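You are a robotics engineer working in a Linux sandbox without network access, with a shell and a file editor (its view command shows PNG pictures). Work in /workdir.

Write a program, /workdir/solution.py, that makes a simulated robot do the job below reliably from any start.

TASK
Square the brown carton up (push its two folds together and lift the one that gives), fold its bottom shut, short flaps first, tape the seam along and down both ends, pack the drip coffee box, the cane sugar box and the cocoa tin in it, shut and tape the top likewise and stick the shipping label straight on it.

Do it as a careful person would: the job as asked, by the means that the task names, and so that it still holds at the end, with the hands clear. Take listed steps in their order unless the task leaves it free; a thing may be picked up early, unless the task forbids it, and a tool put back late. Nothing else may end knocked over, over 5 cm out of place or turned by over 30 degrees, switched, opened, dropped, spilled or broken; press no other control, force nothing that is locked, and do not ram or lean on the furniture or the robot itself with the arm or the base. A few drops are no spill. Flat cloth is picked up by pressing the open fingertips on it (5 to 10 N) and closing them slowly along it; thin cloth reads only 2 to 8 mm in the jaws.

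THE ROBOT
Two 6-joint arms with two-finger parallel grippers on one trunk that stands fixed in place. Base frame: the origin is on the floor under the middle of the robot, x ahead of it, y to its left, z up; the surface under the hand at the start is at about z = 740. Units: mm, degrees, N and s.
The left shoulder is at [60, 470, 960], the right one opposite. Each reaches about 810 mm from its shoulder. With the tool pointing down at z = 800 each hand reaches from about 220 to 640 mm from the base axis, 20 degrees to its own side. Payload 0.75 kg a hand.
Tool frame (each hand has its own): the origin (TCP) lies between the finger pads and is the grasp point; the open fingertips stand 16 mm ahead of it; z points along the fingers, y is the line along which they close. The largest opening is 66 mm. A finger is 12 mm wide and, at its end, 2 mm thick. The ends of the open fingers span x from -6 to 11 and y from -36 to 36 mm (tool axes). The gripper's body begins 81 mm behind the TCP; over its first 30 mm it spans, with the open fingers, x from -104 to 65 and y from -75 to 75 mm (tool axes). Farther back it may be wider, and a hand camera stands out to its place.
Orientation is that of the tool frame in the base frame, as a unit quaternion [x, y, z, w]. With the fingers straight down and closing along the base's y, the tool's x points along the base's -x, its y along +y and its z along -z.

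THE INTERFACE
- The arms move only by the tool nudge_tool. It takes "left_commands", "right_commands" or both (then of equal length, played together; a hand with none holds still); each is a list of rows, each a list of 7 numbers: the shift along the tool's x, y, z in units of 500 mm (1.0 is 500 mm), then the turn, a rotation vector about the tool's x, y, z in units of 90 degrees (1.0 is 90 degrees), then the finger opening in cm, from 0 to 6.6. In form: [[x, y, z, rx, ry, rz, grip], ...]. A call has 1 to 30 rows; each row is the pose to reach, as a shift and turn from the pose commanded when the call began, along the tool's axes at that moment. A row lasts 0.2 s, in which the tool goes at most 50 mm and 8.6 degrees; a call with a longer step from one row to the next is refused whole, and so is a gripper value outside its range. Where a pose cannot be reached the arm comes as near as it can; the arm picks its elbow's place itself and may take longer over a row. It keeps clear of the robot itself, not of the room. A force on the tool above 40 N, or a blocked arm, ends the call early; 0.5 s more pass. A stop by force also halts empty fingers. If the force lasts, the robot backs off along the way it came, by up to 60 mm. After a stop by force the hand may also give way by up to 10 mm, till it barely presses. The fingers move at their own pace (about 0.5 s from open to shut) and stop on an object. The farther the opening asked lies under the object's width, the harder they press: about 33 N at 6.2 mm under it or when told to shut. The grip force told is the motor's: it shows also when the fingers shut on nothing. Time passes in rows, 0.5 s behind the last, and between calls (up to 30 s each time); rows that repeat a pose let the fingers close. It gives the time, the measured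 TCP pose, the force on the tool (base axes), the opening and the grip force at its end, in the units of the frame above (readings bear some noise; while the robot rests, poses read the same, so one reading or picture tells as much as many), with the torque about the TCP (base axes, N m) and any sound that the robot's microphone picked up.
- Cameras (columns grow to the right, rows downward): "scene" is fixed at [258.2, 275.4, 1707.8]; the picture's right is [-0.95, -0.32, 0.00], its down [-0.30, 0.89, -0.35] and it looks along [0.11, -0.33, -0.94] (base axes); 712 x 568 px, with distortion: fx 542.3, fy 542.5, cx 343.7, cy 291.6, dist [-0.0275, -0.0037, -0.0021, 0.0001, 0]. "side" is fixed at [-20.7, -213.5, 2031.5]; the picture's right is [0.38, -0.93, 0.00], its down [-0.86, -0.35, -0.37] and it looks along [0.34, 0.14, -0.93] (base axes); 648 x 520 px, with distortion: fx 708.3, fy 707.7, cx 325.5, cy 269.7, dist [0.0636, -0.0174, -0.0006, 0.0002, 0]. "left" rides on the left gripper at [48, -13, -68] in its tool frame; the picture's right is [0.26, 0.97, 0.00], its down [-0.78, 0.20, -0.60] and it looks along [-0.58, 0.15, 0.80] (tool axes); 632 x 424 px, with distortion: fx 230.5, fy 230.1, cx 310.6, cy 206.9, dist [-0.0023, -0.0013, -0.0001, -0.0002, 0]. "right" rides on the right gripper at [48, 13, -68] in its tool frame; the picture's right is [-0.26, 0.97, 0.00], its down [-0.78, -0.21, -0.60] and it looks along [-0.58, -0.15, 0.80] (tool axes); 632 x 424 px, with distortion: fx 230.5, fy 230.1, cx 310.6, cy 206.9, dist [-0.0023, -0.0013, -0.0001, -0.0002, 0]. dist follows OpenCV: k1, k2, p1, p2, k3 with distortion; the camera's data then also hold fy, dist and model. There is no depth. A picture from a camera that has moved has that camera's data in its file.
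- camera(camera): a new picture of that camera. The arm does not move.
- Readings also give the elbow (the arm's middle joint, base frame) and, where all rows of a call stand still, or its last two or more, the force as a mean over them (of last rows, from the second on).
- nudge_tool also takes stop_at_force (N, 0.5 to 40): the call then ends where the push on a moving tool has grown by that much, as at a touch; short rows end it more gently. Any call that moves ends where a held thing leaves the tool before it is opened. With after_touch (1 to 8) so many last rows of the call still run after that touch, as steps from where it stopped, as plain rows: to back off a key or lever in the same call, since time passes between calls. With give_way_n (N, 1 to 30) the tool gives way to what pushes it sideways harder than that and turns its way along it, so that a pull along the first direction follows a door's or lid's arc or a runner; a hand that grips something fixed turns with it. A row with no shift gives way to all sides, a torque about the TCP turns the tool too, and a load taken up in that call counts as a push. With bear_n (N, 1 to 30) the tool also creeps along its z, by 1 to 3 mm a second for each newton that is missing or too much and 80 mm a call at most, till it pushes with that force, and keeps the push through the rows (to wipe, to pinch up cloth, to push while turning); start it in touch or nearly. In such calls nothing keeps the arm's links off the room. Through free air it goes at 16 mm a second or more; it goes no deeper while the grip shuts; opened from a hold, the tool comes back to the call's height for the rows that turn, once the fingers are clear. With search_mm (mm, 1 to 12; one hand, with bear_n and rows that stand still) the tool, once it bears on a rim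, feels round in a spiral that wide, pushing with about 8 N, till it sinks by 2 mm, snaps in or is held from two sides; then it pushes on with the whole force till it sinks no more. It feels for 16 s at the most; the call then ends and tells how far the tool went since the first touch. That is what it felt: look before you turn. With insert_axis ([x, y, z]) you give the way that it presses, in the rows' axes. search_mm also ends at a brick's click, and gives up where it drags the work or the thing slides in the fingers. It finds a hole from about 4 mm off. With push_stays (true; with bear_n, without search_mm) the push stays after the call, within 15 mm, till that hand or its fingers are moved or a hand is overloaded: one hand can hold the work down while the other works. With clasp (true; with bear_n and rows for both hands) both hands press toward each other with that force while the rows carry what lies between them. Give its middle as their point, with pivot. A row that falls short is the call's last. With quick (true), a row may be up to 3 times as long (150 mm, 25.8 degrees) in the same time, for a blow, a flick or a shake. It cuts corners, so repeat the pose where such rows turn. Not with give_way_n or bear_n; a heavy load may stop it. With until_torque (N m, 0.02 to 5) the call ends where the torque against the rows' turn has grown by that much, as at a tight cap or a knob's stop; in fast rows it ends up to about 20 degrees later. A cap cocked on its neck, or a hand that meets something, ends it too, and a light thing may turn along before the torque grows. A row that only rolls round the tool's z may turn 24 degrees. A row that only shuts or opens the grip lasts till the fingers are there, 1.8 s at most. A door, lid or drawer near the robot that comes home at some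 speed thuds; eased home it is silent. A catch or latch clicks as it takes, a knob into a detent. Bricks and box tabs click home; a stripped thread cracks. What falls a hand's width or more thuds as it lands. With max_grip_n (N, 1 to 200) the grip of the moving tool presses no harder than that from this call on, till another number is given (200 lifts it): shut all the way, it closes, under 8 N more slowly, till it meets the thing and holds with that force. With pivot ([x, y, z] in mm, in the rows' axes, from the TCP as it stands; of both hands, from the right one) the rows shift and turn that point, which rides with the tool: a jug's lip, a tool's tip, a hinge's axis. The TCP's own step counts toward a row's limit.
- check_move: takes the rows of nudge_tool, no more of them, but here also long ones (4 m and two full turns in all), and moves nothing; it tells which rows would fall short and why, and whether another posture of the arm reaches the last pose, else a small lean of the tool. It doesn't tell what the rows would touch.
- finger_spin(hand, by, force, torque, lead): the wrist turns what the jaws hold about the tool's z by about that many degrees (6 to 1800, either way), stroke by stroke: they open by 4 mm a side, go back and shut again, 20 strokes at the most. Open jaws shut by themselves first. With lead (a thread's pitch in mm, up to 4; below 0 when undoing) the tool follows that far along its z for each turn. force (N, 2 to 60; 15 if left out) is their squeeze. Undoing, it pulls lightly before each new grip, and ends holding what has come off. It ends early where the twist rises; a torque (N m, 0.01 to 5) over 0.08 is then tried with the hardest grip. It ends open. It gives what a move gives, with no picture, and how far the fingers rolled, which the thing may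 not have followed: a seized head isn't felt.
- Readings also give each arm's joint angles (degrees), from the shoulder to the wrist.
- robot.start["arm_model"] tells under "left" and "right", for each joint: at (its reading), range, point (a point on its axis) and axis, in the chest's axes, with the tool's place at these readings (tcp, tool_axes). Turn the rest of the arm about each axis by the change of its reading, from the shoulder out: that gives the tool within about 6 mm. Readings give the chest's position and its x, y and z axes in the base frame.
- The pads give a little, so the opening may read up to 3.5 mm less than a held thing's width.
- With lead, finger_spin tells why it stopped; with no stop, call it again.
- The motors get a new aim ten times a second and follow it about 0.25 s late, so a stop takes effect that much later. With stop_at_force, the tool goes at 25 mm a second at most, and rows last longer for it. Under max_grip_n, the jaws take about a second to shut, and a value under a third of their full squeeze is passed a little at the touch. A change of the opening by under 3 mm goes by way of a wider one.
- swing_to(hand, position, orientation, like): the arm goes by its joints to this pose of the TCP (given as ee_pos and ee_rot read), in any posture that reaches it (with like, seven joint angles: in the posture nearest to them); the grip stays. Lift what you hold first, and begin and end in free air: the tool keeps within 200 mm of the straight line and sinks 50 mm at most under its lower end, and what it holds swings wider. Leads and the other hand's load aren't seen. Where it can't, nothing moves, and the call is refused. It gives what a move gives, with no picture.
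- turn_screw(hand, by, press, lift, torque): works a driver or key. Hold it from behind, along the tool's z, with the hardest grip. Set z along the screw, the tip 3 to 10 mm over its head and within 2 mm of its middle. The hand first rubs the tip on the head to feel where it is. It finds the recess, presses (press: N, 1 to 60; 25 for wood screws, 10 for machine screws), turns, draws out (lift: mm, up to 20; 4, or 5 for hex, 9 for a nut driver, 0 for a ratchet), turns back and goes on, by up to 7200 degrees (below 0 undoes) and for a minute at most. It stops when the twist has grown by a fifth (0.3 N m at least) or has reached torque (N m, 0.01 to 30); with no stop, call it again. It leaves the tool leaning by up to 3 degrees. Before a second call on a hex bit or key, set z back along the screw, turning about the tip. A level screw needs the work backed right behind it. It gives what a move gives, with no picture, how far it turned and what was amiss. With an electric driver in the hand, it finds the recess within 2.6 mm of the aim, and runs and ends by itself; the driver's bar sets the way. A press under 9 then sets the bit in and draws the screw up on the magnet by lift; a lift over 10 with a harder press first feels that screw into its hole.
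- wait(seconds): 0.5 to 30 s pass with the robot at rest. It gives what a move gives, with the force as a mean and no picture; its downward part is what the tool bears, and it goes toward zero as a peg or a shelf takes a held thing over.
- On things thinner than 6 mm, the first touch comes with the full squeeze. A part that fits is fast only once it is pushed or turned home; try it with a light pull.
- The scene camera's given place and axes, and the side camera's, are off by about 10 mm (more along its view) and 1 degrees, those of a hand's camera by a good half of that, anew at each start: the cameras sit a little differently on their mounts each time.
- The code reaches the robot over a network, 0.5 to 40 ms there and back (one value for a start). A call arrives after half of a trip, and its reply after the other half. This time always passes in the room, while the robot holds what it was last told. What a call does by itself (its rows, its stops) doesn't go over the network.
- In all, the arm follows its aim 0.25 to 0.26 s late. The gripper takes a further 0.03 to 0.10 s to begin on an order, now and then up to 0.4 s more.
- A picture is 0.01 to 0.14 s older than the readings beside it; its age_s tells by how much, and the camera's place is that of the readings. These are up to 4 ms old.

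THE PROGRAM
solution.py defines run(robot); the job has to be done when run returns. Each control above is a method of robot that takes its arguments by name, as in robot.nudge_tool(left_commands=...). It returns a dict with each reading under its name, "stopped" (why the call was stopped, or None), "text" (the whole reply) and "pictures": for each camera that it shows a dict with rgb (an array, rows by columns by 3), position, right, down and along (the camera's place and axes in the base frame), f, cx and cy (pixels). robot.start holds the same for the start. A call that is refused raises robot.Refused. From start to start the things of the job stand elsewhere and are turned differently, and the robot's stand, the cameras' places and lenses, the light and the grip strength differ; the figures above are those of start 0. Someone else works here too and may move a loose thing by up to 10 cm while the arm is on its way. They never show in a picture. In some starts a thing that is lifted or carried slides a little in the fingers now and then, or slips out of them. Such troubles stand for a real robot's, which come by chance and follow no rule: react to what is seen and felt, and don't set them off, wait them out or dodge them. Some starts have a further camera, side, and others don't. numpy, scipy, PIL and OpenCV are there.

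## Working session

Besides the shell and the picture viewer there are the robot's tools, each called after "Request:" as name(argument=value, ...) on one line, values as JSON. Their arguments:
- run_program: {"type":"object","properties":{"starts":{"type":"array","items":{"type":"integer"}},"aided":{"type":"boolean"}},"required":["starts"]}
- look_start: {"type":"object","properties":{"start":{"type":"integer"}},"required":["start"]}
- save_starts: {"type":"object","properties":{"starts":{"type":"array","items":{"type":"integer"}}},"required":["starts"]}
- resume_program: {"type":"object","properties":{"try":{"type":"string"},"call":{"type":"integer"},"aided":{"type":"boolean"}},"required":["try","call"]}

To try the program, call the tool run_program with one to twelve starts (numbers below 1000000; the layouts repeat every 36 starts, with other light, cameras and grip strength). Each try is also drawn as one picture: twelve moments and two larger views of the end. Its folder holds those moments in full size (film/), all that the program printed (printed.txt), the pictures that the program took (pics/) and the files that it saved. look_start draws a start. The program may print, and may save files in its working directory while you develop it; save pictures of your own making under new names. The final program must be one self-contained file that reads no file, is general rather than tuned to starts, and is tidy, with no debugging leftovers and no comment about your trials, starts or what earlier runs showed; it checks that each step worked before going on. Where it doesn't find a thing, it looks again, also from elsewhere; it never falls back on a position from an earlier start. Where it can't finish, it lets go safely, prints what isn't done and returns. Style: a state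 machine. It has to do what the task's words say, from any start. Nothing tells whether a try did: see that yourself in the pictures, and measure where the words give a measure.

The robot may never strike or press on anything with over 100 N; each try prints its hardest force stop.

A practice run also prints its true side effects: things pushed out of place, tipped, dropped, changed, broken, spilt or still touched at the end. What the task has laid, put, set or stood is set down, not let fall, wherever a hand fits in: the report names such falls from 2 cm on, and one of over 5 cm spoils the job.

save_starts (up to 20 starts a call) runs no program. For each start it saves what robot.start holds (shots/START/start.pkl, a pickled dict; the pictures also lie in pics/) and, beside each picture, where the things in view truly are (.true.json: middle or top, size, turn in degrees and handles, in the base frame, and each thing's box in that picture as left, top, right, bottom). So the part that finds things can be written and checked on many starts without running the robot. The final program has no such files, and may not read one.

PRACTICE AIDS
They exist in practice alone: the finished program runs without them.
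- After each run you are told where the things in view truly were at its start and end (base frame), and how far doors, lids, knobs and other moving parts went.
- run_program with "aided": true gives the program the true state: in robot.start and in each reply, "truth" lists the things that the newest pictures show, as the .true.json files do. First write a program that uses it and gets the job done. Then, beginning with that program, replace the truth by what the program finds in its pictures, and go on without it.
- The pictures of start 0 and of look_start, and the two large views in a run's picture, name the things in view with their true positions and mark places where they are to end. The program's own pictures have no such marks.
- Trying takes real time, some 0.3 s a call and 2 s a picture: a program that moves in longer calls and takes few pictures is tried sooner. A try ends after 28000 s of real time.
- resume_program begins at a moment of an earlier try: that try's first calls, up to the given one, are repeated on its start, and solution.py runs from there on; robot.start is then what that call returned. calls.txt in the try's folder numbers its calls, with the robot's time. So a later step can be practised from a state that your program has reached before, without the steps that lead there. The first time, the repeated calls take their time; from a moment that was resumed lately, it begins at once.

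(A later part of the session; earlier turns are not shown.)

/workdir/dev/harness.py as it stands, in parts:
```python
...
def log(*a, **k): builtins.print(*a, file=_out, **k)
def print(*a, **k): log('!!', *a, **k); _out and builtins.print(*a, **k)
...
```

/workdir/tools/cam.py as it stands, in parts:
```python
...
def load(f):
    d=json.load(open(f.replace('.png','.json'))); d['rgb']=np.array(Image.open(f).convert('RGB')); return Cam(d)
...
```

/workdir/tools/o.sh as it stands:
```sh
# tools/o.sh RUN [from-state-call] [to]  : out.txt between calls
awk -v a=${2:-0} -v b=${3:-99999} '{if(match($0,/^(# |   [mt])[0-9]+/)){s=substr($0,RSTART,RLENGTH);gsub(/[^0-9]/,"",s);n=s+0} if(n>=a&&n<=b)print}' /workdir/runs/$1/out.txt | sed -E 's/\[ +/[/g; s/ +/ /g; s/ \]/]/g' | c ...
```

Request:
run_program(starts=[84,3,22,2], aided=true)

```text
start 84: the program ran to its end; ended at 1220 s after 808 calls; force stops 1, the hardest at 47 N; side effects: none; picture: runs/056_start84/film.png
truly, at the start (base frame, mm): drip coffee box middle [317.0, 152.0, 761.0], turned -160.0 degrees; brown carton inside top [388.0, -47.0, 818.0], turned -90.0 degrees; cane sugar box middle [403.0, 263.0, 755.0], turned -139.0 degrees; cocoa tin middle [599.0, 94.0, 760.0], turned 92.0 degrees; shipping label middle [531.0, 258.0, 815.0], turned -90.0 degrees; brown carton back bottom flap middle [344.0, -197.0, 751.0], turned to 0.0 degrees (shut 90.0, open 0.0); brown carton front bottom flap middle [344.0, -47.0, 742.0], turned to 0.0 degrees (shut 90.0, open 0.0); brown carton left bottom flap middle [348.0, -17.0, 748.0], turned to 0.0 degrees (shut 90.0, open 0.0); brown carton back wall middle [433.0, -197.0, 751.0], turned to 178.0 degrees (shut 90.0, open 0.0);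 brown carton left wall middle [433.0, -17.0, 748.0], turned to 2.0 degrees (shut 90.0, open 0.0); brown carton back top flap middle [522.0, -197.0, 751.0], turned to 0.0 degrees (shut 90.0, open 0.0); brown carton front top flap middle [522.0, -47.0, 742.0], turned to 0.0 degrees (shut 90.0, open 0.0); brown carton left top flap middle [518.0, -17.0, 748.0], turned to 0.0 degrees (shut 90.0, open 0.0); label feeder middle [564.0, 258.0, 777.0], turned -90.0 degrees; red tape gun middle [457.0, -458.0, 769.0], turned 10.0 degrees
truly, at the end (base frame, mm): brown carton middle [454.0, 37.0, 792.0], turned -52.0 degrees; drip coffee box middle [362.0, 20.0, 768.0], turned 125.0 degrees; brown carton inside top [393.0, -10.0, 748.0], turned -52.0 degrees; cane sugar box middle [362.0, 20.0, 804.0], turned -55.0 degrees; cocoa tin middle [416.0, -60.0, 767.0], turned 79.0 degrees; shipping label middle [531.0, 258.0, 815.0], turned -90.0 degrees
truly, parts that move: brown carton back bottom flap turns from 90 (shut) to 0 (open) degrees: 0 at the start, -1.1 to 90.3 on the way, 90 at the end; brown carton front bottom flap turns from 90 (shut) to 0 (open) degrees: 0 at the start, 0 to 90.3 on the way, 90 at the end; brown carton left bottom flap turns from 90 (shut) to 0 (open) degrees: 0 at the start, 0 to 124.2 on the way, 89.7 at the end; brown carton back wall turns from 90 (shut) to 0 (open) degrees: 178 at the start, 45 to 178 on the way, 90.2 at the end; brown carton left wall turns from 90 (shut) to 0 (open) degrees: 2 at the start, 2 to 135 on the way, 89.8 at the end; brown carton back top flap turns from 90 (shut) to 0 (open) degrees: 0 at the start, -47.6 to 90.3 on the way, 90.3 at the end; brown carton front top flap turns from 90 (shut) to 0 (open)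 degrees: 0 at the start, -49 to 90.3 on the way, 90.3 at the end; brown carton left top flap turns from 90 (shut) to 0 (open) degrees: 0 at the start, -53.4 to 104.3 on the way, 90 at the end
tape: a place is out of the right arm's reach
tape: a place is out of the right arm's reach
clearing the hands: stopped in row 6 (right hand): the force on the tool passed its limit at 47 N (the readings are from after the stop); the commanded pose is now the measured one
tape: the right arm has no room for this
tape: the right arm has no room for this
Not done: taping the top, the label

start 3: the program ran to its end; ended at 924 s after 601 calls; force stops 0; side effects: none; picture: runs/056_start3/film.png
truly, at the start (base frame, mm): brown carton middle [441.0, -58.0, 742.0], turned -90.0 degrees; drip coffee box middle [526.0, 113.0, 761.0], turned -25.0 degrees; brown carton inside top [397.0, -58.0, 818.0], turned -90.0 degrees; cane sugar box middle [487.0, 302.0, 755.0], turned 104.0 degrees; cocoa tin middle [353.0, 168.0, 760.0], turned -48.0 degrees; shipping label middle [609.0, 292.0, 815.0], turned -106.0 degrees; brown carton left bottom flap middle [357.0, -28.0, 748.0], turned to 0.0 degrees (shut 90.0, open 0.0); brown carton front bottom flap middle [353.0, -58.0, 742.0], turned to 0.0 degrees (shut 90.0, open 0.0); brown carton left wall middle [441.0, -28.0, 748.0], turned to 2.0 degrees (shut 90.0, open 0.0); brown carton back bottom flap middle [352.0, -208.0, 751.0], turned to 0.0 degrees (shut 90.0, open 0.0); brown carton left top flap middle [526.0, -28.0, 748.0], turned to 0.0 degrees (shut 90.0, open 0.0); brown carton back wall middle [441.0, -208.0, 751.0], turned to 178.0 degrees (shut 90.0, open 0.0); brown carton front top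 flap middle [530.0, -59.0, 742.0], turned to 0.0 degrees (shut 90.0, open 0.0); brown carton back top flap middle [530.0, -208.0, 751.0], turned to 0.0 degrees (shut 90.0, open 0.0); label feeder middle [640.0, 282.0, 777.0], turned -106.0 degrees; scrap tray middle [473.0, 605.0, 754.0], turned -90.0 degrees
truly, at the end (base frame, mm): brown carton middle [435.0, 29.0, 792.0], turned -55.0 degrees; drip coffee box middle [345.0, 18.0, 768.0], turned -55.0 degrees; brown carton inside top [372.0, -15.0, 748.0], turned -55.0 degrees; cane sugar box middle [347.0, 17.0, 804.0], turned -55.0 degrees; cocoa tin middle [399.0, -61.0, 767.0], turned -45.0 degrees; shipping label middle [399.0, 3.0, 845.0], turned -146.0 degrees
truly, parts that move: brown carton left bottom flap turns from 90 (shut) to 0 (open) degrees: 0 at the start, 0 to 126.1 on the way, 89.7 at the end; brown carton front bottom flap turns from 90 (shut) to 0 (open) degrees: 0 at the start, 0 to 90.3 on the way, 90 at the end; brown carton left wall turns from 90 (shut) to 0 (open) degrees: 2 at the start, 2 to 135 on the way, 89.9 at the end; brown carton back bottom flap turns from 90 (shut) to 0 (open) degrees: 0 at the start, -1.5 to 90.3 on the way, 90 at the end; brown carton left top flap turns from 90 (shut) to 0 (open) degrees: 0 at the start, -52 to 104.3 on the way, 90 at the end; brown carton back wall turns from 90 (shut) to 0 (open) degrees: 178 at the start, 45 to 178 on the way, 90.1 at the end; brown carton front top flap turns from 90 (shut) to 0 (open) degrees: 0 at the start, -48.1 to 90.3 on the way, 90.3 at the end; brown carton back top flap turns from 90 (shut) to 0 (open) degrees: 0 at the start, -46.1 to 90.3 on the way, 89.9 at the end

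start 22: the program ran to its end; ended at 631 s after 429 calls; force stops 0; side effects: none; picture: runs/056_start22/film.png
truly, at the start (base frame, mm): brown carton middle [495.0, -105.0, 742.0], turned -92.0 degrees; drip coffee box middle [413.0, 121.0, 761.0], turned -94.0 degrees; brown carton inside top [450.0, -104.0, 818.0], turned -92.0 degrees; cane sugar box middle [408.0, 286.0, 755.0], turned 96.0 degrees; cocoa tin middle [523.0, 109.0, 760.0], turned -174.0 degrees; shipping label middle [597.0, 265.0, 815.0], turned -121.0 degrees; brown carton left bottom flap middle [411.0, -73.0, 748.0], turned to 0.0 degrees (shut 90.0, open 0.0); brown carton front bottom flap middle [406.0, -103.0, 742.0], turned to 0.0 degrees (shut 90.0, open 0.0); brown carton back bottom flap middle [402.0, -253.0, 751.0], turned to 0.0 degrees (shut 90.0, open 0.0); brown carton left wall middle [495.0, -75.0, 748.0], turned to 2.0 degrees (shut 90.0, open 0.0); brown carton back wall middle [491.0, -255.0, 751.0], turned to 178.0 degrees (shut 90.0, open 0.0); brown carton left top flap middle [580.0, -77.0, 748.0], turned to 0.0 degrees (shut 90.0, open 0.0); brown carton front top flap middle [583.0, -108.0, 742.0], turned to 0.0 degrees (shut 90.0, open 0.0); brown carton back top flap middle [579.0, -257.0, 751.0], turned to 0.0 degrees (shut 90.0, open 0.0); label feeder middle [625.0, 248.0, 777.0], turned -121.0 degrees
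truly, at the end (base frame, mm): brown carton middle [420.0, -220.0, 848.0], turned 2.0 degrees; drip coffee box middle [481.0, 382.0, 761.0], turned -45.0 degrees; brown carton inside top [499.0, -262.0, 849.0], turned 2.0 degrees; cane sugar box middle [408.0, 286.0, 755.0], turned 96.0 degrees; cocoa tin middle [320.0, 388.0, 760.0], turned -136.0 degrees; shipping label middle [597.0, 265.0, 815.0], turned -121.0 degrees; brown carton left wall middle [497.0, -217.0, 955.0], turned to 89.9 degrees (shut 90.0, open 0.0); brown carton left bottom flap middle [499.0, -264.0, 917.0], turned to 89.9 degrees (shut 90.0, open 0.0); brown carton front bottom flap middle [460.0, -269.0, 849.0], turned to 90.2 degrees (shut 90.0, open 0.0); brown carton left top flap middle [493.0, -132.0, 955.0], turned to 0.1 degrees (shut 90.0, open 0.0); brown carton back bottom flap middle [538.0, -266.0, 849.0], turned to 90.2 degrees (shut 90.0, open 0.0)
truly, parts that move: brown carton left bottom flap turns from 90 (shut) to 0 (open) degrees: 0 at the start, 0 to 125.8 on the way, 89.9 at the end; brown carton front bottom flap turns from 90 (shut) to 0 (open) degrees: 0 at the start, 0 to 90.3 on the way, 90.2 at the end; brown carton back bottom flap turns from 90 (shut) to 0 (open) degrees: 0 at the start, -1.4 to 90.3 on the way, 90.2 at the end; brown carton left wall turns from 90 (shut) to 0 (open) degrees: 2 at the start, 2 to 135 on the way, 89.9 at the end; brown carton back wall turns from 90 (shut) to 0 (open) degrees: 178 at the start, 45 to 178 on the way, 90.1 at the end; brown carton left top flap turns from 90 (shut) to 0 (open) degrees: 0 at the start, 0 to 0.1 on the way, 0.1 at the end; brown carton front top flap turns from 90 (shut) to 0 (open) degrees: 0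 at the start, -1 to 1.7 on the way, -0.5 at the end; brown carton back top flap turns from 90 (shut) to 0 (open) degrees: 0 at the start, -0.4 to 1.4 on the way, 1.4 at the end
check_tape: the left arm has no room for this
check_tape: the carton was not found
check_tape: the carton was not found
check_tape: the carton was not found
Not done: taping the bottom, packing the drip coffee box, packing the cane sugar box, packing the cocoa tin, shutting the top, taping the top, the label

start 2: the program ran to its end; ended at 597 s after 402 calls; force stops 0; side effects: none; picture: runs/056_start2/film.png
truly, at the start (base frame, mm): brown carton middle [352.0, -162.0, 742.0], turned -93.0 degrees; drip coffee box middle [336.0, 79.0, 761.0], turned -176.0 degrees; brown carton inside top [308.0, -160.0, 818.0], turned -93.0 degrees; cane sugar box middle [337.0, 180.0, 755.0], turned -135.0 degrees; cocoa tin middle [437.0, 17.0, 760.0], turned 91.0 degrees; shipping label middle [542.0, 52.0, 815.0], turned -88.0 degrees; brown carton back top flap middle [434.0, -316.0, 751.0], turned to 0.0 degrees (shut 90.0, open 0.0); brown carton back wall middle [345.0, -312.0, 751.0], turned to 178.0 degrees (shut 90.0, open 0.0); brown carton front top flap middle [441.0, -166.0, 742.0], turned to 0.0 degrees (shut 90.0, open 0.0); brown carton left top flap middle [438.0, -136.0, 748.0], turned to 0.0 degrees (shut 90.0, open 0.0); brown carton left wall middle [354.0, -132.0, 748.0], turned to 2.0 degrees (shut 90.0, open 0.0); brown carton back bottom flap middle [257.0, -308.0, 751.0], turned to 0.0 degrees (shut 90.0, open 0.0); brown carton front bottom flap middle [263.0, -158.0, 742.0], turned to 0.0 degrees (shut 90.0, open 0.0); brown carton left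 bottom flap middle [269.0, -128.0, 748.0], turned to 0.0 degrees (shut 90.0, open 0.0); label feeder middle [575.0, 53.0, 777.0], turned -88.0 degrees; leaflet middle [717.0, -243.0, 873.0], turned -95.0 degrees
truly, at the end (base frame, mm): brown carton middle [440.0, 24.0, 792.0], turned -56.0 degrees; drip coffee box middle [601.0, 294.0, 761.0], turned -179.0 degrees; brown carton inside top [376.0, -19.0, 748.0], turned -56.0 degrees; cane sugar box middle [363.0, 294.0, 755.0], turned 1.0 degrees; cocoa tin middle [501.0, 217.0, 760.0], turned 107.0 degrees; shipping label middle [542.0, 52.0, 815.0], turned -88.0 degrees
truly, parts that move: brown carton back top flap turns from 90 (shut) to 0 (open) degrees: 0 at the start, -47.5 to 1.7 on the way, -24.3 at the end; brown carton back wall turns from 90 (shut) to 0 (open) degrees: 178 at the start, 45 to 178 on the way, 90.3 at the end; brown carton front top flap turns from 90 (shut) to 0 (open) degrees: 0 at the start, -48.1 to 2.4 on the way, -24.4 at the end; brown carton left top flap turns from 90 (shut) to 0 (open) degrees: 0 at the start, -51.8 to 0 on the way, -26.9 at the end; brown carton left wall turns from 90 (shut) to 0 (open) degrees: 2 at the start, 2 to 135 on the way, 89.7 at the end; brown carton back bottom flap turns from 90 (shut) to 0 (open) degrees: 0 at the start, -1.1 to 90.3 on the way, 90 at the end; brown carton front bottom flap turns from 90 (shut) to 0 (open) degrees: 0 at the start, 0 to 90.3 on the way, 90.1 at the end; brown carton left bottom flap turns from 90 (shut) to 0 (open) degrees: 0 at the start, 0 to 125.7 on the way, 89.8 at the end
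pack: the left arm has no room for this
pack: the left arm has no room for this
pack: the left arm has no room for this
pack: the left arm has no room for this
Not done: packing the drip coffee box, packing the cane sugar box, packing the cocoa tin, shutting the top, taping the top, the label
```

```bash
cd /workdir && for s in 84 3 22 2; do echo "=== $s"; grep -E '^(#|!!|  = tape|  MOVED|  STOP|  SOUND|  REFUSED|  = in)' runs/056_start$s/out.txt | cut -c1-150; done
```

```text
=== 84
# 0 calibrate t=0 real=0
# 47 survey t=57 real=100
# 56 clear_table t=66 real=114
# 71 clear_table t=89 real=152
# 89 clear_table t=118 real=196
# 89 lay_out t=118 real=196
# 100 square t=133 real=223
# 120 stand_up t=168 real=293
# 144 shut t=203 real=346
# 177 check_flaps t=278 real=471
# 186 hold t=288 real=488
# 192 tape t=298 real=504
# 275 check_tape t=420 real=765
  = tape 38 36 37 60 58 58 56 52 52 52 52 52 2 1 2
# 305 hold t=454 real=832
# 313 tape t=464 real=852
# 396 check_tape t=584 real=1136
  = tape 23 20 23 10 50 51 52 51 51 51 51 48 35 29 23
# 412 turn_over t=602 real=1168
# 427 splay t=634 real=1232
# 448 pack t=675 real=1304
# 466 check_packing t=706 real=1357
  = in carton drip coffee box True [-45.  -3. 768.] yaw -1
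# 470 pack t=709 real=1364
# 486 check_packing t=736 real=1411
  = in carton cane sugar box True [-46.  -2. 804.] yaw 0
# 490 pack t=740 real=1418
# 506 check_packing t=768 real=1466
  = in carton cocoa tin True [ 50.  -2. 767.] yaw -46
# 510 shut t=772 real=1473
# 541 check_flaps t=844 real=1594
# 550 hold t=854 real=1607
# 557 tape t=863 real=1618
!! tape: a place is out of the right arm's reach
# 622 check_tape t=970 real=1851
  = tape 46 45 46 58 57 56 56 52 53 53 53 53 3 3 4
# 652 hold t=1002 real=1913
# 660 tape t=1013 real=1934
!! tape: a place is out of the right arm's reach
  STOP 727 in row 6 (right hand): the force on the tool passed its limit at 47 N (the readings are from
!! clearing the hands: stopped in row 6 (right hand): the force on the tool passed its limit at 47 N (the readings are from after the stop); the comma
  REFUSED 731 it found no way there; nothing moved
# 733 check_tape t=1120 real=2220
  MOVED 739 red tape gun [ 275. -182. 1043.] -> [ 542. -123.  789.]
  SOUND 739  thud
  = tape -100 -100 -100 59 57 57 55 52 51 51 50 52 2 2 3
# 763 hold t=1153 real=2261
# 771 tape t=1163 real=2274
!! tape: the right arm has no room for this
# 788 check_tape t=1194 real=2306
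# 795 check_flaps t=1202 real=2315
# 799 hold t=1205 real=2321
# 805 tape t=1213 real=2331
!! tape: the right arm has no room for this
!! Not done: taping the top, the label
# 808 end t=1220 real=2337
=== 3
# 0 calibrate t=0 real=0
# 47 survey t=56 real=99
# 56 clear_table t=65 real=113
# 70 clear_table t=87 real=147
# 88 clear_table t=115 real=191
# 88 lay_out t=115 real=191
# 99 square t=130 real=218
# 119 stand_up t=165 real=289
# 143 shut t=199 real=340
# 176 check_flaps t=273 real=462
# 185 hold t=283 real=478
# 191 tape t=290 real=492
# 277 check_tape t=412 real=754
  = tape 40 39 39 9 53 54 54 53 54 55 53 51 60 45 42
# 293 turn_over t=430 real=787
# 308 splay t=461 real=850
# 329 pack t=503 real=918
# 346 check_packing t=531 real=967
  = in carton drip coffee box True [-43.  -4. 768.] yaw 1
# 350 pack t=535 real=973
# 367 check_packing t=565 real=1021
  = in carton cane sugar box True [-41.  -3. 804.] yaw -0
# 371 pack t=569 real=1027
# 388 check_packing t=598 real=1072
  = in carton cocoa tin True [ 53.  -4. 767.] yaw 11
# 392 shut t=602 real=1078
# 423 check_flaps t=673 real=1224
# 432 hold t=683 real=1242
# 439 tape t=691 real=1260
# 520 check_tape t=808 real=1559
  = tape 27 31 35 58 53 53 54 52 54 53 51 52 46 40 34
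# 536 stick_label t=825 real=1581
# 587 check_label t=908 real=1705
# 601 end t=924 real=1728
=== 22
# 0 calibrate t=0 real=0
# 46 survey t=56 real=93
# 55 clear_table t=64 real=106
# 69 clear_table t=87 real=143
# 83 clear_table t=111 real=180
# 83 lay_out t=111 real=180
# 95 square t=129 real=210
# 115 stand_up t=165 real=283
# 139 shut t=199 real=336
# 172 check_flaps t=275 real=459
# 181 hold t=286 real=475
# 187 tape t=294 real=491
  MOVED 258 brown carton [ 354. -173.  902.] -> [ 444. -266.  848.]
  MOVED 259 brown carton [ 444. -266.  848.] -> [ 421. -222.  849.]
# 263 check_tape t=410 real=747
!! check_tape: the left arm has no room for this
# 291 check_tape t=450 real=819
!! check_tape: the carton was not found
# 337 check_tape t=510 real=929
!! check_tape: the carton was not found
# 383 check_tape t=571 real=1031
!! check_tape: the carton was not found
!! Not done: taping the bottom, packing the drip coffee box, packing the cane sugar box, packing the cocoa tin, shutting the top, taping the top, the 
# 429 end t=631 real=1139
=== 2
# 0 calibrate t=0 real=0
# 47 survey t=58 real=104
# 56 clear_table t=66 real=119
# 72 clear_table t=95 real=164
  MOVED 80 leaflet [ 717. -243.  873.] -> [702. 650. 873.]
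# 86 clear_table t=119 real=202
# 100 clear_table t=140 real=240
# 100 lay_out t=140 real=240
  MOVED 105 leaflet [702. 650. 873.] -> [ 717. -243.  873.]
# 111 square t=157 real=272
# 131 stand_up t=192 real=337
# 155 shut t=227 real=392
# 188 check_flaps t=302 real=513
# 197 hold t=312 real=530
# 204 tape t=321 real=547
  MOVED 277 brown carton [ 320. -115.  879.] -> [301. -78. 866.]
# 282 check_tape t=436 real=795
  = tape 13 13 17 8 50 50 50 49 50 50 51 49 29 25 27
# 298 turn_over t=454 real=829
# 314 splay t=488 real=896
# 335 pack t=529 real=963
  MOVED 337 drip coffee box [522. 297. 761.] -> [574. 295. 761.]
  MOVED 338 drip coffee box [574. 295. 761.] -> [601. 294. 761.]
!! pack: the left arm has no room for this
# 348 check_packing t=544 real=987
  = in carton drip coffee box False [-126.  364.  761.] yaw 57
  MOVED 358 leaflet [ 717. -243.  873.] -> [702. 650. 873.]
# 360 pack t=554 real=1005
!! pack: the left arm has no room for this
# 366 check_packing t=562 real=1016
  = in carton drip coffee box False [-126.  364.  761.] yaw 57
# 378 pack t=572 real=1035
!! pack: the left arm has no room for this
# 384 check_packing t=580 real=1046
  = in carton drip coffee box False [-126.  364.  761.] yaw 57
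# 396 pack t=590 real=1069
!! pack: the left arm has no room for this
!! Not done: packing the drip coffee box, packing the cane sugar box, packing the cocoa tin, shutting the top, taping the top, the label
# 402 end t=597 real=1081
```

View /workdir/runs/056_start3/film.png

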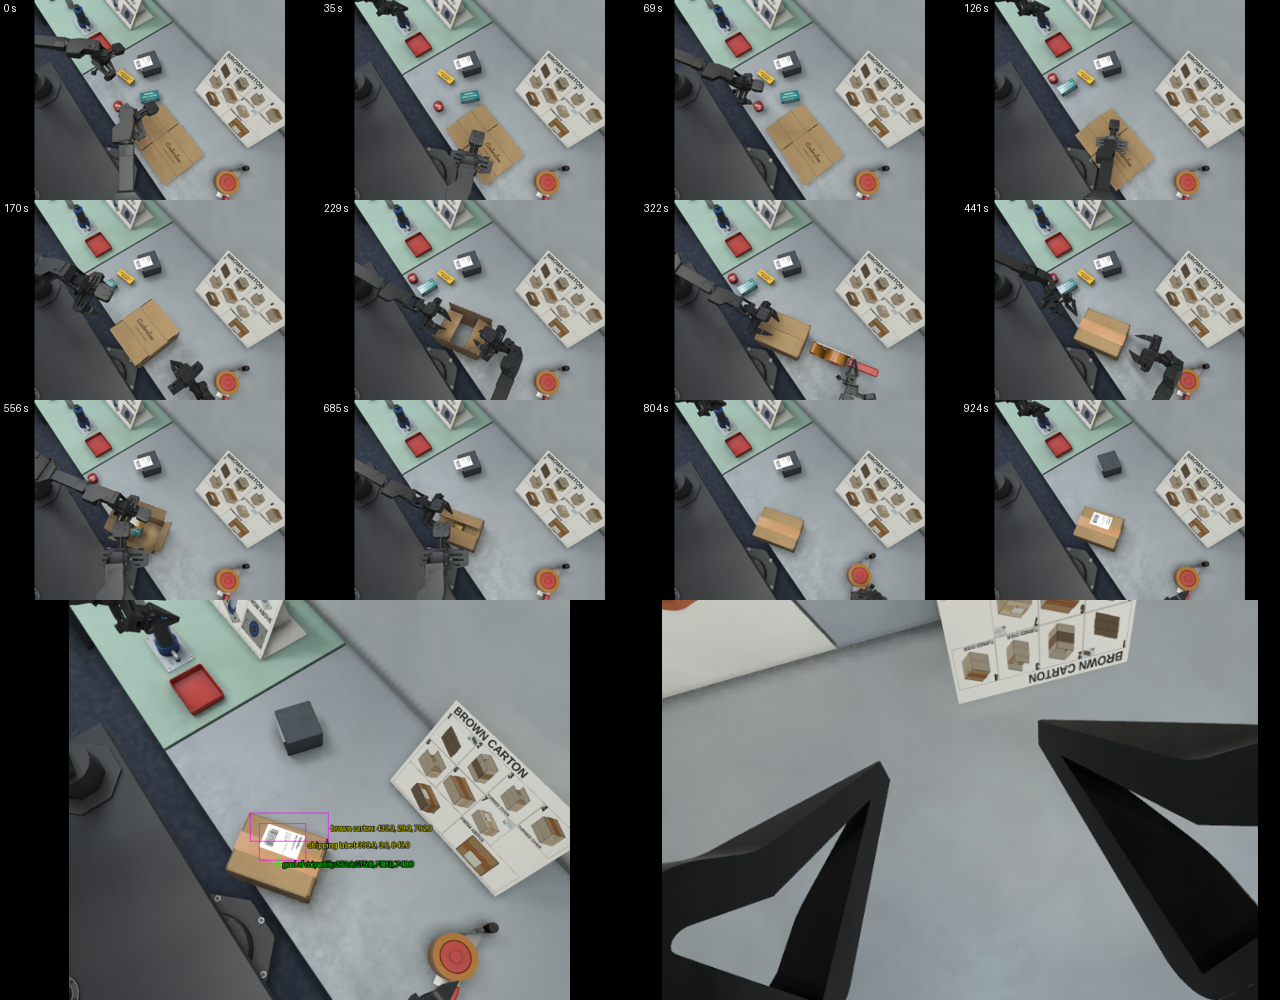

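```bash
cd /workdir && W=120 tools/o.sh 056_start84 192 275 | grep -v '^ m' | head -90
```

```text
# 192 tape t=298 real=504
 enter 192 right room 13 option [2] [-2 7 115 0 57 162]
 find [196] red q 0.95 [370.1 -488.5 9.5] 0.1s
 = gun [602.9 -483.1] err [-2.2 1.7] -0.5
 enter 196 right room 13 option [2] [-2 7 116 0 57 161]
 fit [204] q 0.48 [-1.7 5.2 0.3 -1.1]
 t207 true -126 56 v 11 psi 143 est -125 65 want -126 65 145 0 0 gap 21.8
 fit [209] q 0.53 [-0.1 -0.2 3.5 1.1]
 t210 true -152 -57 v -2 psi 168 est -155 -49 want -156 -48 170 0 0 gap 21.8
 t211 true -130 -56 v -2 psi 169 est -132 -49 want -132 -48 170 0 0 gap 21.8
 t212 true -120 -56 v -3 psi 169 est -123 -48 want -120 -48 170 2 0 gap 21.8
 t213 true -120 -57 v -2 psi 168 est -120 -48 want -120 -48 170 2 0 gap 21.8
 t214 true -120 -54 v -2 psi 169 est -120 -46 want -120 -48 170 4 -1 gap 21.8
 t215 true -121 -48 v -2 psi 169 est -121 -41 want -120 -40 170 4 -1 gap 21.8 rip
 t216 true -120 -42 v -2 psi 168 est -120 -33 want -120 -32 170 4 -1 gap 21.8
 t217 true -120 -33 v -2 psi 168 est -121 -24 want -120 -24 170 4 -1 gap 21.8
 t218 true -120 -26 v -2 psi 168 est -120 -16 want -120 -16 170 4 -1 gap 21.8
 t219 true -120 -18 v -0 psi 168 est -120 -8 want -120 -8 170 4 -1 gap 21.8
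 t220 true -120 -10 v -2 psi 168 est -120 -1 want -120 0 170 4 -1 gap 21.8 rip
 t221 true -117 2 v -1 psi 169 est -118 12 want -120 8 170 4 -1 gap 21.8
 t222 true -107 11 v -2 psi 169 est -110 20 want -120 16 170 4 -1 gap 21.8
 t223 true -114 21 v -2 psi 168 est -114 23 want -114 24 170 0 0 gap 21.8
 t224 true -104 29 v 1 psi 96 est -96 24 want -97 24 98 0 0 gap 21.8
 fit [226] q 0.47 [-1.7 0. -3.9 -0.2]
 t227 true -105 25 v 13 psi 96 est -97 20 want -97 19 98 0 0 gap 21.8
 t228 true -105 12 v 11 psi 96 est -97 8 want -97 12 98 0 4 gap 21.8 rip
 t229 true -105 12 v 10 psi 96 est -97 12 want -97 12 98 0 4 gap 21.8
 t230 true -110 9 v 11 psi 83 est -100 7 want -77 12 90 0 5 gap 22.3
 t231 true -78 13 v 13 psi 92 est -73 13 want -84 12 91 0 5 gap 21.8 rip
 t232 true -76 13 v 12 psi 90 est -74 12 want -77 12 90 0 5 gap 21.8
 t233 true -63 13 v 12 psi 89 est -57 12 want -57 12 90 0 5 gap 21.8 rip
 t234 true -41 13 v 13 psi 89 est -37 12 want -37 12 90 0 5 gap 21.8
 t235 true -27 13 v 12 psi 89 est -21 12 want -20 12 90 0 5 gap 21.8 rip
 t239 true -5 13 v 10 psi 79 est 2 11 want 0 12 79 0 5 gap 21.8 rip
 t240 true 13 13 v 10 psi 68 est 22 11 want 20 12 69 0 5 gap 21.8 rip
 t241 true 33 13 v 8 psi 57 est 42 10 want 40 12 58 0 5 gap 21.8 rip
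 t242 true 51 12 v 9 psi 46 est 62 10 want 60 12 48 0 5 gap 21.8 rip
 t243 true 69 12 v 9 psi 36 est 79 10 want 78 12 38 0 5 gap 21.8 rip
 t244 true 73 13 v 8 psi 36 est 84 11 want 84 12 38 0 4 gap 21.8 rip
 t245 true 77 12 v 9 psi 35 est 89 12 want 90 12 38 0 4 gap 21.8
 t246 true 82 12 v 7 psi 35 est 95 12 want 96 12 38 0 4 gap 21.8
 t247 true 88 13 v 6 psi 35 est 101 12 want 102 12 38 0 4 gap 21.8 rip
 t248 true 94 13 v 8 psi 35 est 107 12 want 108 12 38 0 4 gap 21.8
 t249 true 101 13 v 7 psi 35 est 112 12 want 114 12 38 0 4 gap 21.9
 t250 true 119 -2 v 4 psi 37 est 128 2 want 120 12 38 0 4 gap 21.8
 t251 true 127 -4 v 8 psi 23 est 127 -2 want 126 -4 24 0 0 gap 21.8
 fit [253] q 0.42 [-1.6 1. 0.4 0.9]
 t254 true 120 -20 v 10 psi 25 est 122 -18 want 120 -9 24 -3 0 gap 22.4
 t255 true 121 -22 v 9 psi 26 est 121 -20 want 120 -9 24 -4 0 gap 23.3
 t256 true 120 -24 v 9 psi 24 est 119 -21 want 120 -18 24 -4 0 gap 23.6
 t257 true 122 -41 v 3 psi 25 est 119 -34 want 120 -28 24 -4 0 gap 24.1
 t258 true 121 -47 v -1 psi 30 est 120 -40 want 120 -38 30 -4 0 gap 24.4
 t259 true 122 -58 v -3 psi 31 est 120 -50 want 120 -48 30 -4 0 gap 24.7
 t260 true 122 -65 v -3 psi 31 est 122 -58 want 120 -54 30 -4 0 gap 25.2
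 t261 true 122 -65 v -1 psi 37 est 118 -56 want 120 -54 36 -4 0 gap 25.4
 t262 true 120 -63 v -1 psi 42 est 118 -54 want 120 -54 42 -4 0 gap 25.4
 t263 true 122 -64 v 2 psi 48 est 118 -54 want 120 -54 48 -4 0 gap 25.4 snap
 t264 true 166 -56 v 0 psi 49 est 166 -49 want 160 -48 48 0 0 gap 25.9
 t265 true 168 62 v 9 psi 69 est 170 72 want 170 70 70 0 0 gap 25.6
# 275 check_tape t=420 real=765
```

```bash
cd /workdir && W=120 tools/o.sh 056_start22 187 263 | grep -v '^ m' | tail -42;  W=120 tools/o.sh 056_start2 204 282 | grep -v '^ m' | tail -30
```

```text
 t210 true -120 -39 v 1 psi 169 est -120 -33 want -120 -32 170 4 -1 gap 21.8
 t211 true -121 -28 v 1 psi 170 est -121 -25 want -120 -24 170 4 -1 gap 21.8 rip
 t212 true -120 -22 v -0 psi 169 est -120 -17 want -120 -16 170 4 -1 gap 21.8
 t213 true -120 -14 v 1 psi 169 est -121 -9 want -120 -8 170 4 -1 gap 21.8 rip
 t214 true -120 -6 v 2 psi 169 est -120 -0 want -120 0 170 4 -1 gap 21.8
 t215 true -112 7 v -0 psi 170 est -112 13 want -120 8 170 4 -1 gap 21.8
 t216 true -116 21 v 0 psi 169 est -115 25 want -114 24 170 0 0 gap 21.8
 t217 true -97 26 v 2 psi 97 est -94 25 want -97 24 98 0 0 gap 21.8
 fit [219] q 0.54 [-1.3 -0.7 -3.2 -0.9]
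 t220 true -99 21 v 11 psi 97 est -94 21 want -97 19 98 0 0 gap 21.8
 t221 true -95 13 v 11 psi 97 est -93 12 want -97 12 98 0 4 gap 21.8 rip
 t222 true -77 13 v 8 psi 89 est -75 11 want -77 12 90 0 5 gap 21.8 rip
 t223 true -60 12 v 12 psi 89 est -58 12 want -57 12 90 0 5 gap 21.8
 t224 true -40 13 v 11 psi 89 est -38 12 want -37 12 90 0 5 gap 21.8 rip
 t225 true -22 13 v 12 psi 89 est -20 12 want -20 12 90 0 5 gap 21.8
 t229 true -0 13 v 12 psi 79 est 1 11 want 0 12 79 0 5 gap 21.8 rip
 t230 true 19 13 v 12 psi 68 est 22 11 want 20 12 69 0 5 gap 21.8 rip
 t231 true 41 13 v 11 psi 58 est 42 11 want 40 12 58 0 5 gap 21.8 rip
 t232 true 60 12 v 13 psi 47 est 61 11 want 60 12 48 0 5 gap 21.8 rip
 t233 true 78 13 v 12 psi 37 est 79 11 want 78 12 38 0 5 gap 21.8 rip
 t234 true 83 12 v 11 psi 37 est 84 11 want 84 12 38 0 4 gap 21.8
 t235 true 89 12 v 15 psi 37 est 90 12 want 90 12 38 0 4 gap 21.8 rip
 t236 true 95 12 v 12 psi 37 est 96 12 want 96 12 38 0 4 gap 21.8
 t237 true 99 12 v 14 psi 36 est 101 12 want 102 12 38 0 4 gap 21.8
 t238 true 114 5 v 8 psi 37 est 115 5 want 108 12 38 0 4 gap 21.8
 t239 true 124 -3 v 14 psi 23 est 128 -3 want 126 -4 24 0 0 gap 21.8
 fit [241] q 0.51 [-0.6 -0.8 2.2 1.]
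 t242 true 121 -8 v 7 psi 24 est 122 -6 want 120 -9 24 -3 0 gap 21.9
 t243 true 120 -10 v 5 psi 24 est 121 -8 want 120 -9 24 -4 0 gap 21.9
 t244 true 121 -21 v 5 psi 25 est 119 -17 want 120 -18 24 -4 0 gap 21.9 rip
 t245 true 120 -29 v 7 psi 24 est 121 -27 want 120 -28 24 -4 0 gap 21.9
 t246 true 122 -42 v 4 psi 30 est 120 -38 want 120 -38 30 -4 0 gap 21.9 rip
 t247 true 121 -52 v 5 psi 31 est 121 -47 want 120 -48 30 -4 0 gap 21.9
 t248 true 121 -59 v 4 psi 31 est 121 -56 want 120 -54 30 -4 0 gap 22.1
 t249 true 120 -61 v 5 psi 37 est 123 -59 want 120 -54 36 -4 0 gap 22.4
 t250 true 120 -59 v 3 psi 42 est 125 -58 want 120 -54 42 -4 0 gap 22.9
 t251 true 121 -58 v 3 psi 48 est 125 -56 want 120 -54 48 -4 0 gap 23.4 snap
 t252 true 160 -47 v 4 psi 48 est 163 -45 want 160 -48 48 0 0 gap 23.4
 t253 true 165 69 v 7 psi 70 est 171 71 want 170 70 70 0 0 gap 23.4
 MOVED 258 brown carton [354. -173. 902.] -> [444. -266. 848.]
 MOVED 259 brown carton [444. -266. 848.] -> [421. -222. 849.]
# 263 check_tape t=410 real=747
 t241 true -60 13 v 15 psi 89 est -58 12 want -57 12 90 0 5 gap 21.8
 t242 true -40 13 v 13 psi 89 est -38 12 want -37 12 90 0 5 gap 21.8 rip
 t243 true -20 14 v 14 psi 90 est -20 12 want -20 12 90 0 5 gap 21.8
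 t247 true -1 13 v 13 psi 79 est 1 12 want 0 12 79 0 5 gap 21.8 rip
 t248 true 17 13 v 14 psi 68 est 21 12 want 20 12 69 0 5 gap 21.8 rip
 t249 true 39 12 v 13 psi 58 est 42 12 want 40 12 58 0 5 gap 21.8 rip
 t250 true 58 13 v 12 psi 47 est 62 10 want 60 12 48 0 5 gap 21.8 rip
 t251 true 73 12 v 10 psi 37 est 78 11 want 78 12 38 0 5 gap 21.8 rip
 t252 true 77 12 v 12 psi 37 est 82 12 want 84 12 38 0 4 gap 21.8
 t253 true 84 12 v 12 psi 37 est 89 12 want 90 12 38 0 4 gap 21.8
 t254 true 89 12 v 13 psi 37 est 94 12 want 96 12 38 0 4 gap 21.8 rip
 t255 true 96 12 v 13 psi 37 est 101 12 want 102 12 38 0 4 gap 21.8
 t256 true 102 12 v 12 psi 37 est 108 12 want 108 12 38 0 4 gap 21.8
 t257 true 119 2 v 5 psi 38 est 122 3 want 114 12 38 0 4 gap 21.8
 t258 true 129 -6 v 17 psi 24 est 128 -3 want 126 -4 24 0 0 gap 21.7
 fit [260] q 0.33 [-2.6 -1.5 1.8 0.2]
 t261 true 120 -12 v 5 psi 24 est 119 -9 want 120 -9 24 -3 0 gap 21.9
 t262 true 120 -16 v 6 psi 25 est 119 -10 want 120 -9 24 -4 0 gap 22.0 rip
 t263 true 122 -27 v 6 psi 26 est 122 -22 want 120 -18 24 -4 0 gap 22.2 rip
 t264 true 121 -36 v 2 psi 26 est 117 -26 want 120 -28 24 -4 0 gap 22.1
 t265 true 121 -50 v 1 psi 33 est 127 -48 want 120 -38 30 -4 0 gap 22.6
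 t266 true 121 -56 v -1 psi 31 est 118 -52 want 120 -48 30 -4 0 gap 22.8
 t267 true 122 -58 v -1 psi 31 est 122 -55 want 120 -54 30 -4 0 gap 23.1
 t268 true 122 -62 v -3 psi 37 est 119 -56 want 120 -54 36 -4 0 gap 23.4
 t269 true 121 -59 v -3 psi 42 est 118 -55 want 120 -54 42 -4 0 gap 23.4
 t270 true 122 -60 v -3 psi 49 est 117 -53 want 120 -54 48 -4 0 gap 23.3 snap
 t271 true 167 -53 v -5 psi 50 est 162 -47 want 160 -48 48 0 0 gap 23.3
 t272 true 178 66 v 2 psi 72 est 173 71 want 170 70 70 0 0 gap 23.3
 MOVED 277 brown carton [320. -115. 879.] -> [301. -78. 866.]
# 282 check_tape t=436 real=795
```

```bash
cd /workdir && W=150 tools/o.sh 056_start22 252 263; W=150 tools/o.sh 056_start2 271 282; W=150 tools/o.sh 056_start3 266 277;  W=150 tools/o.sh 056_start84 600 622 | grep -v '^ m'; grep -n "1080\|put_gun" dev/src_055/*.py
```

```text
 m252 r [278 78 868] e[-3 1 3] F[0 -8 -4] g23 
 t252 true 160 -47 v 4 psi 48 est 163 -45 want 160 -48 48 0 0 gap 23.4
 m253 r [276 87 984] e[1 1 1] F[0 0 -9] g23 
 t253 true 165 69 v 7 psi 70 est 171 71 want 170 70 70 0 0 gap 23.4
 m254 l [420 -19 995] e[0 0 3] F[0 0 -3] g0 
 m257 r [337 -250 906] e[10 0 11] F[3 0 1] g22 
 MOVED 258 brown carton [354. -173. 902.] -> [444. -266. 848.]
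 m258 r [517 -415 881] e[-3 -2 2] F[-6 0 -3] g22 
 MOVED 259 brown carton [444. -266. 848.] -> [421. -222. 849.]
 m259 r [474 -286 947] e[0 -1 1] F[2 1 -1] g22 
 m261 r [498 -550 753] e[4 1 6] F[6 0 0] g22 
 m262 r [498 -550 753] e[4 1 6] F[0 -1 0] g46 
 m263 r [497 -552 881] e[3 -1 4] F[-1 0 -2] g46 
# 263 check_tape t=410 real=747
 m271 r [282 76 869] e[-2 0 1] F[0 -8 -4] g23 
 t271 true 167 -53 v -5 psi 50 est 162 -47 want 160 -48 48 0 0 gap 23.3
 m272 r [278 87 987] e[-1 2 1] F[0 0 -6] g23 
 t272 true 178 66 v 2 psi 72 est 173 71 want 170 70 70 0 0 gap 23.3
 m273 l [422 -30 997] e[-2 -2 5] F[0 0 -3] g0 
 m276 r [345 -244 917] e[10 7 26] F[1 0 8] g25 
 MOVED 277 brown carton [320. -115. 879.] -> [301. -78. 866.]
 m277 r [517 -416 868] e[-1 -3 0] F[-4 1 -3] g22 
 m278 r [471 -281 938] e[-2 0 0] F[2 0 0] g22 
 m280 r [343 -641 743] e[3 0 3] F[5 -1 -2] g22 
 m281 r [342 -642 743] e[2 -2 3] F[2 -2 -2] g46 
 m282 r [340 -643 872] e[0 -3 2] F[0 0 -3] g46 
# 282 check_tape t=436 real=795
 m266 r [288 79 869] e[0 0 2] F[2 -9 -4] g24 
 t266 true 152 -49 v 1 psi 45 est 156 -43 want 160 -48 48 0 0 gap 24.1
 m267 r [283 89 986] e[0 1 1] F[0 0 -6] g24 D45 
 t267 true 172 64 v -0 psi 69 est 169 72 want 170 70 70 0 0 gap 23.9
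 m268 l [425 -28 997] e[-1 -1 5] F[0 1 -2] g0 
 m271 r [335 -245 899] e[0 1 5] F[2 2 -5] g22 
 m272 r [517 -407 875] e[-1 -1 1] F[-5 -1 -4] g22 
 m273 r [472 -284 947] e[-1 1 0] F[2 1 -1] g22 
 m275 r [514 -526 746] e[4 1 4] F[6 0 -3] g22 
 m276 r [513 -529 746] e[2 -2 4] F[5 0 -2] g46 
 m277 r [512 -530 877] e[2 -3 5] F[0 0 -3] g46 
# 277 check_tape t=412 real=754
 t600 true 17 13 v 1 psi 68 est 22 11 want 20 12 69 0 5 gap 21.9 rip
 t601 true 34 13 v 1 psi 57 est 43 10 want 40 12 58 0 5 gap 21.9 rip
 t602 true 55 12 v -0 psi 47 est 61 10 want 60 12 48 0 5 gap 21.9 rip
 t603 true 70 13 v -0 psi 36 est 79 10 want 78 12 38 0 5 gap 21.9 rip
 t604 true 76 12 v -1 psi 36 est 83 11 want 84 12 38 0 4 gap 21.9
 t605 true 82 12 v -0 psi 36 est 89 12 want 90 12 38 0 4 gap 21.9
 t606 true 86 12 v 0 psi 36 est 94 12 want 96 12 38 0 4 gap 21.9
 t607 true 93 12 v -0 psi 36 est 101 12 want 102 12 38 0 4 gap 21.9 rip
 t608 true 98 12 v -1 psi 36 est 106 12 want 108 12 38 0 4 gap 21.9
 t609 true 108 11 v -1 psi 36 est 117 10 want 114 12 38 0 4 gap 21.9
 t610 true 122 -8 v -5 psi 38 est 128 -3 want 120 12 38 0 4 gap 21.9
!! tape: a place is out of the right arm's reach
 SHORT 615 right arm can: row 12 (row 12: the arm can't take that pose from this posture; short by 3.0 mm and 2.0 degrees)
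 SHORT 618 right arm can: row 2 (row 2: joint 6 at its end (1 is at the shoulder); short by 9.0 mm and 0.0 degrees)
# 622 check_tape t=970 real=1851
dev/src_055/h_job.py:49:        for step in (self.back_out, self.put_gun_back, *(lambda arm=arm: hands.rest(arm) for arm in hands.arms)):
dev/src_055/h_job.py:337:    def put_gun_back(self):
dev/src_055/h_job.py:342:                hands.move(right=Pose(vec(arm.goal.p[0] + 100, -300, 1080), pitched(30, 0), 0, NONE), step=30)
dev/src_055/h_job.py:366:        self.put_gun_back()
```

```bash
cd /workdir && W=150 tools/o.sh 056_start84 550 560; W=150 tools/o.sh 056_start84 608 622; python3 - <<'E'
import pickle,numpy as np
L,_=pickle.load(open('/workdir/runs/056_start84/log.pkl','rb'))
for n,name,r in L:
    if n in (580,590,600,605,610,611,612,613,614,615,616,617,618): print(n,name,r.get('right_ee_pos'),r.get('right_joint angles'))
L,_=pickle.load(open('/workdir/runs/056_start3/log.pkl','rb'))
for n,name,r in L:
    if 490<n<512 and 'right_ee_pos' in r: print(n,name,r.get('right_ee_pos'),r.get('right_joint angles'))
E
```

```text
# 550 hold t=854 real=1607
 enter 550 left room 14 option [0] [57 14 108 0 13 0]
 m552 l [354 23 923] e[0 1 -1] F[0 0 3] g66 btf=52 ftf=52 ltf=87 rtf=87
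 m553 l [355 23 874] e[1 1 0] F[-1 0 5] g66 btf=62 ftf=60 ltf=88 rtf=88
 m554 l [356 22 849] e[2 0 2] F[0 0 14] g66 
 find [557] card q 0.97 [374.7 -10.2 -57.1 0. 90. 90. 90. 83.9] 0.1s
 = carton [374.7 -10.2 -57.] flaps [90 90 90 84] err [-5.6 5.6] -0.6 z 792 
# 557 tape t=863 real=1618
 enter 557 right room 13 option [0] [-2 8 114 0 58 161]
 find [561] red q 0.95 [389.2 -487.9 18.1] 0.1s
 = gun [618.6 -447.7] err [-3.1 3.] -0.9
 enter 561 right room 14 option [0] [-1 10 112 0 59 161]
 m608 r [319 77 850] e[1 -1 0] F[1 -9 3] g22 
 t608 true 98 12 v -1 psi 36 est 106 12 want 108 12 38 0 4 gap 21.9
 m609 r [311 84 848] e[-3 1 -2] F[0 -8 -1] g22 
 t609 true 108 11 v -1 psi 36 est 117 10 want 114 12 38 0 4 gap 21.9
 m610 r [301 91 833] e[-11 3 -15] F[0 -10 -3] g22 
 t610 true 122 -8 v -5 psi 38 est 128 -3 want 120 12 38 0 4 gap 21.9
 m610 r [301 91 833] e[-4 -11 -10] F[0 -10 -3] g22 
!! tape: a place is out of the right arm's reach
 m611 l [437 43 955] e[1 0 4] F[1 0 -3] g0 r [284 71 910] e[1 -20 -24] F[0 -3 -7] g22 D50 
 m612 r [317 -277 857] e[11 -14 -30] F[3 2 -4] g22 D53 
 m613 r [541 -442 818] e[8 -8 -50] F[-4 0 -3] g22 D75 
 m614 r [489 -287 876] e[9 -10 -42] F[2 0 -1] g22 D58 
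 SHORT 615 right arm can: row 12 (row 12: the arm can't take that pose from this posture; short by 3.0 mm and 2.0 degrees)
 m616 r [521 -489 751] e[91 -15 6] F[2 4 17] g18 D76 
 m617 r [527 -494 756] e[97 -20 12] F[8 3 16] g42 D82 
 SHORT 618 right arm can: row 2 (row 2: joint 6 at its end (1 is at the shoulder); short by 9.0 mm and 0.0 degrees)
 m618 r [482 -496 768] e[52 -21 -107] F[-1 0 -8] g46 D133 
# 622 check_tape t=970 real=1851
580 nudge_tool [543.3, -259.1, 869.1] [14.7, 39.4, 0.0, 120.7, -25.6, -71.2, 71.5]
590 nudge_tool [464.6, -135.3, 1058.6] [42.5, 5.1, 0.0, 121.4, 14.4, -32.6, -9.5]
600 nudge_tool [345.8, 42.2, 1053.3] [74.3, 21.6, 0.0, 98.3, 66.3, -48.6, -80.3]
605 nudge_tool [260.2, 176.2, 999.8] [87.6, 50.9, 0.0, 57.9, 81.3, -61.2, -127.6]
610 nudge_tool [236.4, 202.4, 984.5] [90.0, 58.4, 0.0, 45.3, 86.1, -61.9, -133.2]
611 nudge_tool [219.8, 186.3, 1058.4] [91.7, 49.2, 0.0, 48.0, 91.1, -63.6, -142.5]
612 nudge_tool [330.3, -319.1, 1048.5] [26.1, -34.7, 0.0, 164.1, -7.6, -39.1, 4.4]
613 nudge_tool [536.4, -479.6, 1010.4] [-3.4, 6.2, 0.0, 135.5, -7.1, -50.1, 2.0]
614 nudge_tool [464.2, -470.3, 840.6] [-3.3, 24.9, 0.0, 148.0, -7.3, -62.7, 89.4]
615 nudge_tool [516.4, -466.3, 767.2] [-1.6, 28.9, 0.0, 121.0, -56.8, -5.5, 141.3]
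616 nudge_tool [510.7, -486.8, 762.0] [-4.9, 29.5, 0.0, 122.5, -48.1, -8.6, 151.3]
617 nudge_tool [516.1, -491.8, 767.2] [-5.7, 29.2, 0.0, 122.1, -47.9, -9.3, 151.5]
618 nudge_tool [471.3, -493.0, 778.8] [-6.4, 22.4, 0.0, 129.4, -71.9, -7.1, 169.7]
491 nudge_tool [245.5, 187.8, 994.9] [87.7, 49.2, 0.0, 62.7, 75.6, -55.4, -121.8]
492 nudge_tool [238.8, 194.3, 994.6] [88.4, 50.4, 0.0, 60.4, 76.6, -55.5, -123.1]
493 nudge_tool [232.2, 199.9, 984.1] [89.1, 52.2, 0.0, 58.2, 78.4, -55.4, -123.4]
494 nudge_tool [216.2, 237.1, 945.5] [90.7, 67.7, 0.0, 35.7, 82.0, -56.3, -145.8]
495 wait [216.2, 237.2, 946.0] [90.7, 68.0, 0.0, 35.1, 82.1, -56.6, -146.3]
497 nudge_tool [223.9, 230.0, 936.5] [90.4, 68.2, 0.0, 36.1, 83.0, -58.1, -146.1]
498 nudge_tool [223.9, 226.6, 939.3] [90.3, 66.3, 0.0, 39.5, 81.9, -58.1, -144.1]
499 nudge_tool [222.5, 228.0, 940.3] [90.5, 67.0, 0.0, 37.7, 82.6, -58.3, -148.4]
500 nudge_tool [221.9, 229.4, 939.2] [90.6, 68.0, 0.0, 36.0, 83.4, -58.5, -152.6]
501 nudge_tool [221.7, 228.9, 936.6] [90.6, 68.3, 0.0, 36.2, 82.4, -58.7, -152.1]
502 nudge_tool [221.3, 228.0, 924.0] [90.6, 69.1, 0.0, 36.9, 81.8, -58.8, -151.3]
503 nudge_tool [226.8, 215.1, 924.5] [90.1, 64.0, 0.0, 46.6, 79.4, -58.6, -140.9]
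504 nudge_tool [226.7, 216.5, 917.3] [90.1, 65.4, 0.0, 45.5, 79.1, -58.7, -142.0]
505 nudge_tool [227.8, 218.1, 914.5] [90.0, 66.5, 0.0, 44.0, 78.9, -58.9, -143.2]
506 nudge_tool [234.0, 204.9, 924.2] [89.3, 61.2, 0.0, 52.5, 77.2, -58.6, -134.7]
507 nudge_tool [241.3, 192.2, 937.5] [88.5, 56.4, 0.0, 59.3, 75.7, -58.0, -128.1]
508 nudge_tool [249.3, 178.9, 948.8] [87.6, 52.4, 0.0, 65.0, 74.5, -57.6, -121.2]
509 nudge_tool [226.8, 212.4, 958.7] [90.0, 59.4, 0.0, 49.2, 80.5, -57.9, -132.1]
510 nudge_tool [260.6, 163.0, 1104.9] [86.1, 36.6, 0.0, 63.3, 85.5, -52.0, -119.7]
511 nudge_tool [260.9, 162.8, 1104.5] [86.1, 36.6, 0.0, 63.4, 85.6, -52.0, -119.7]
```

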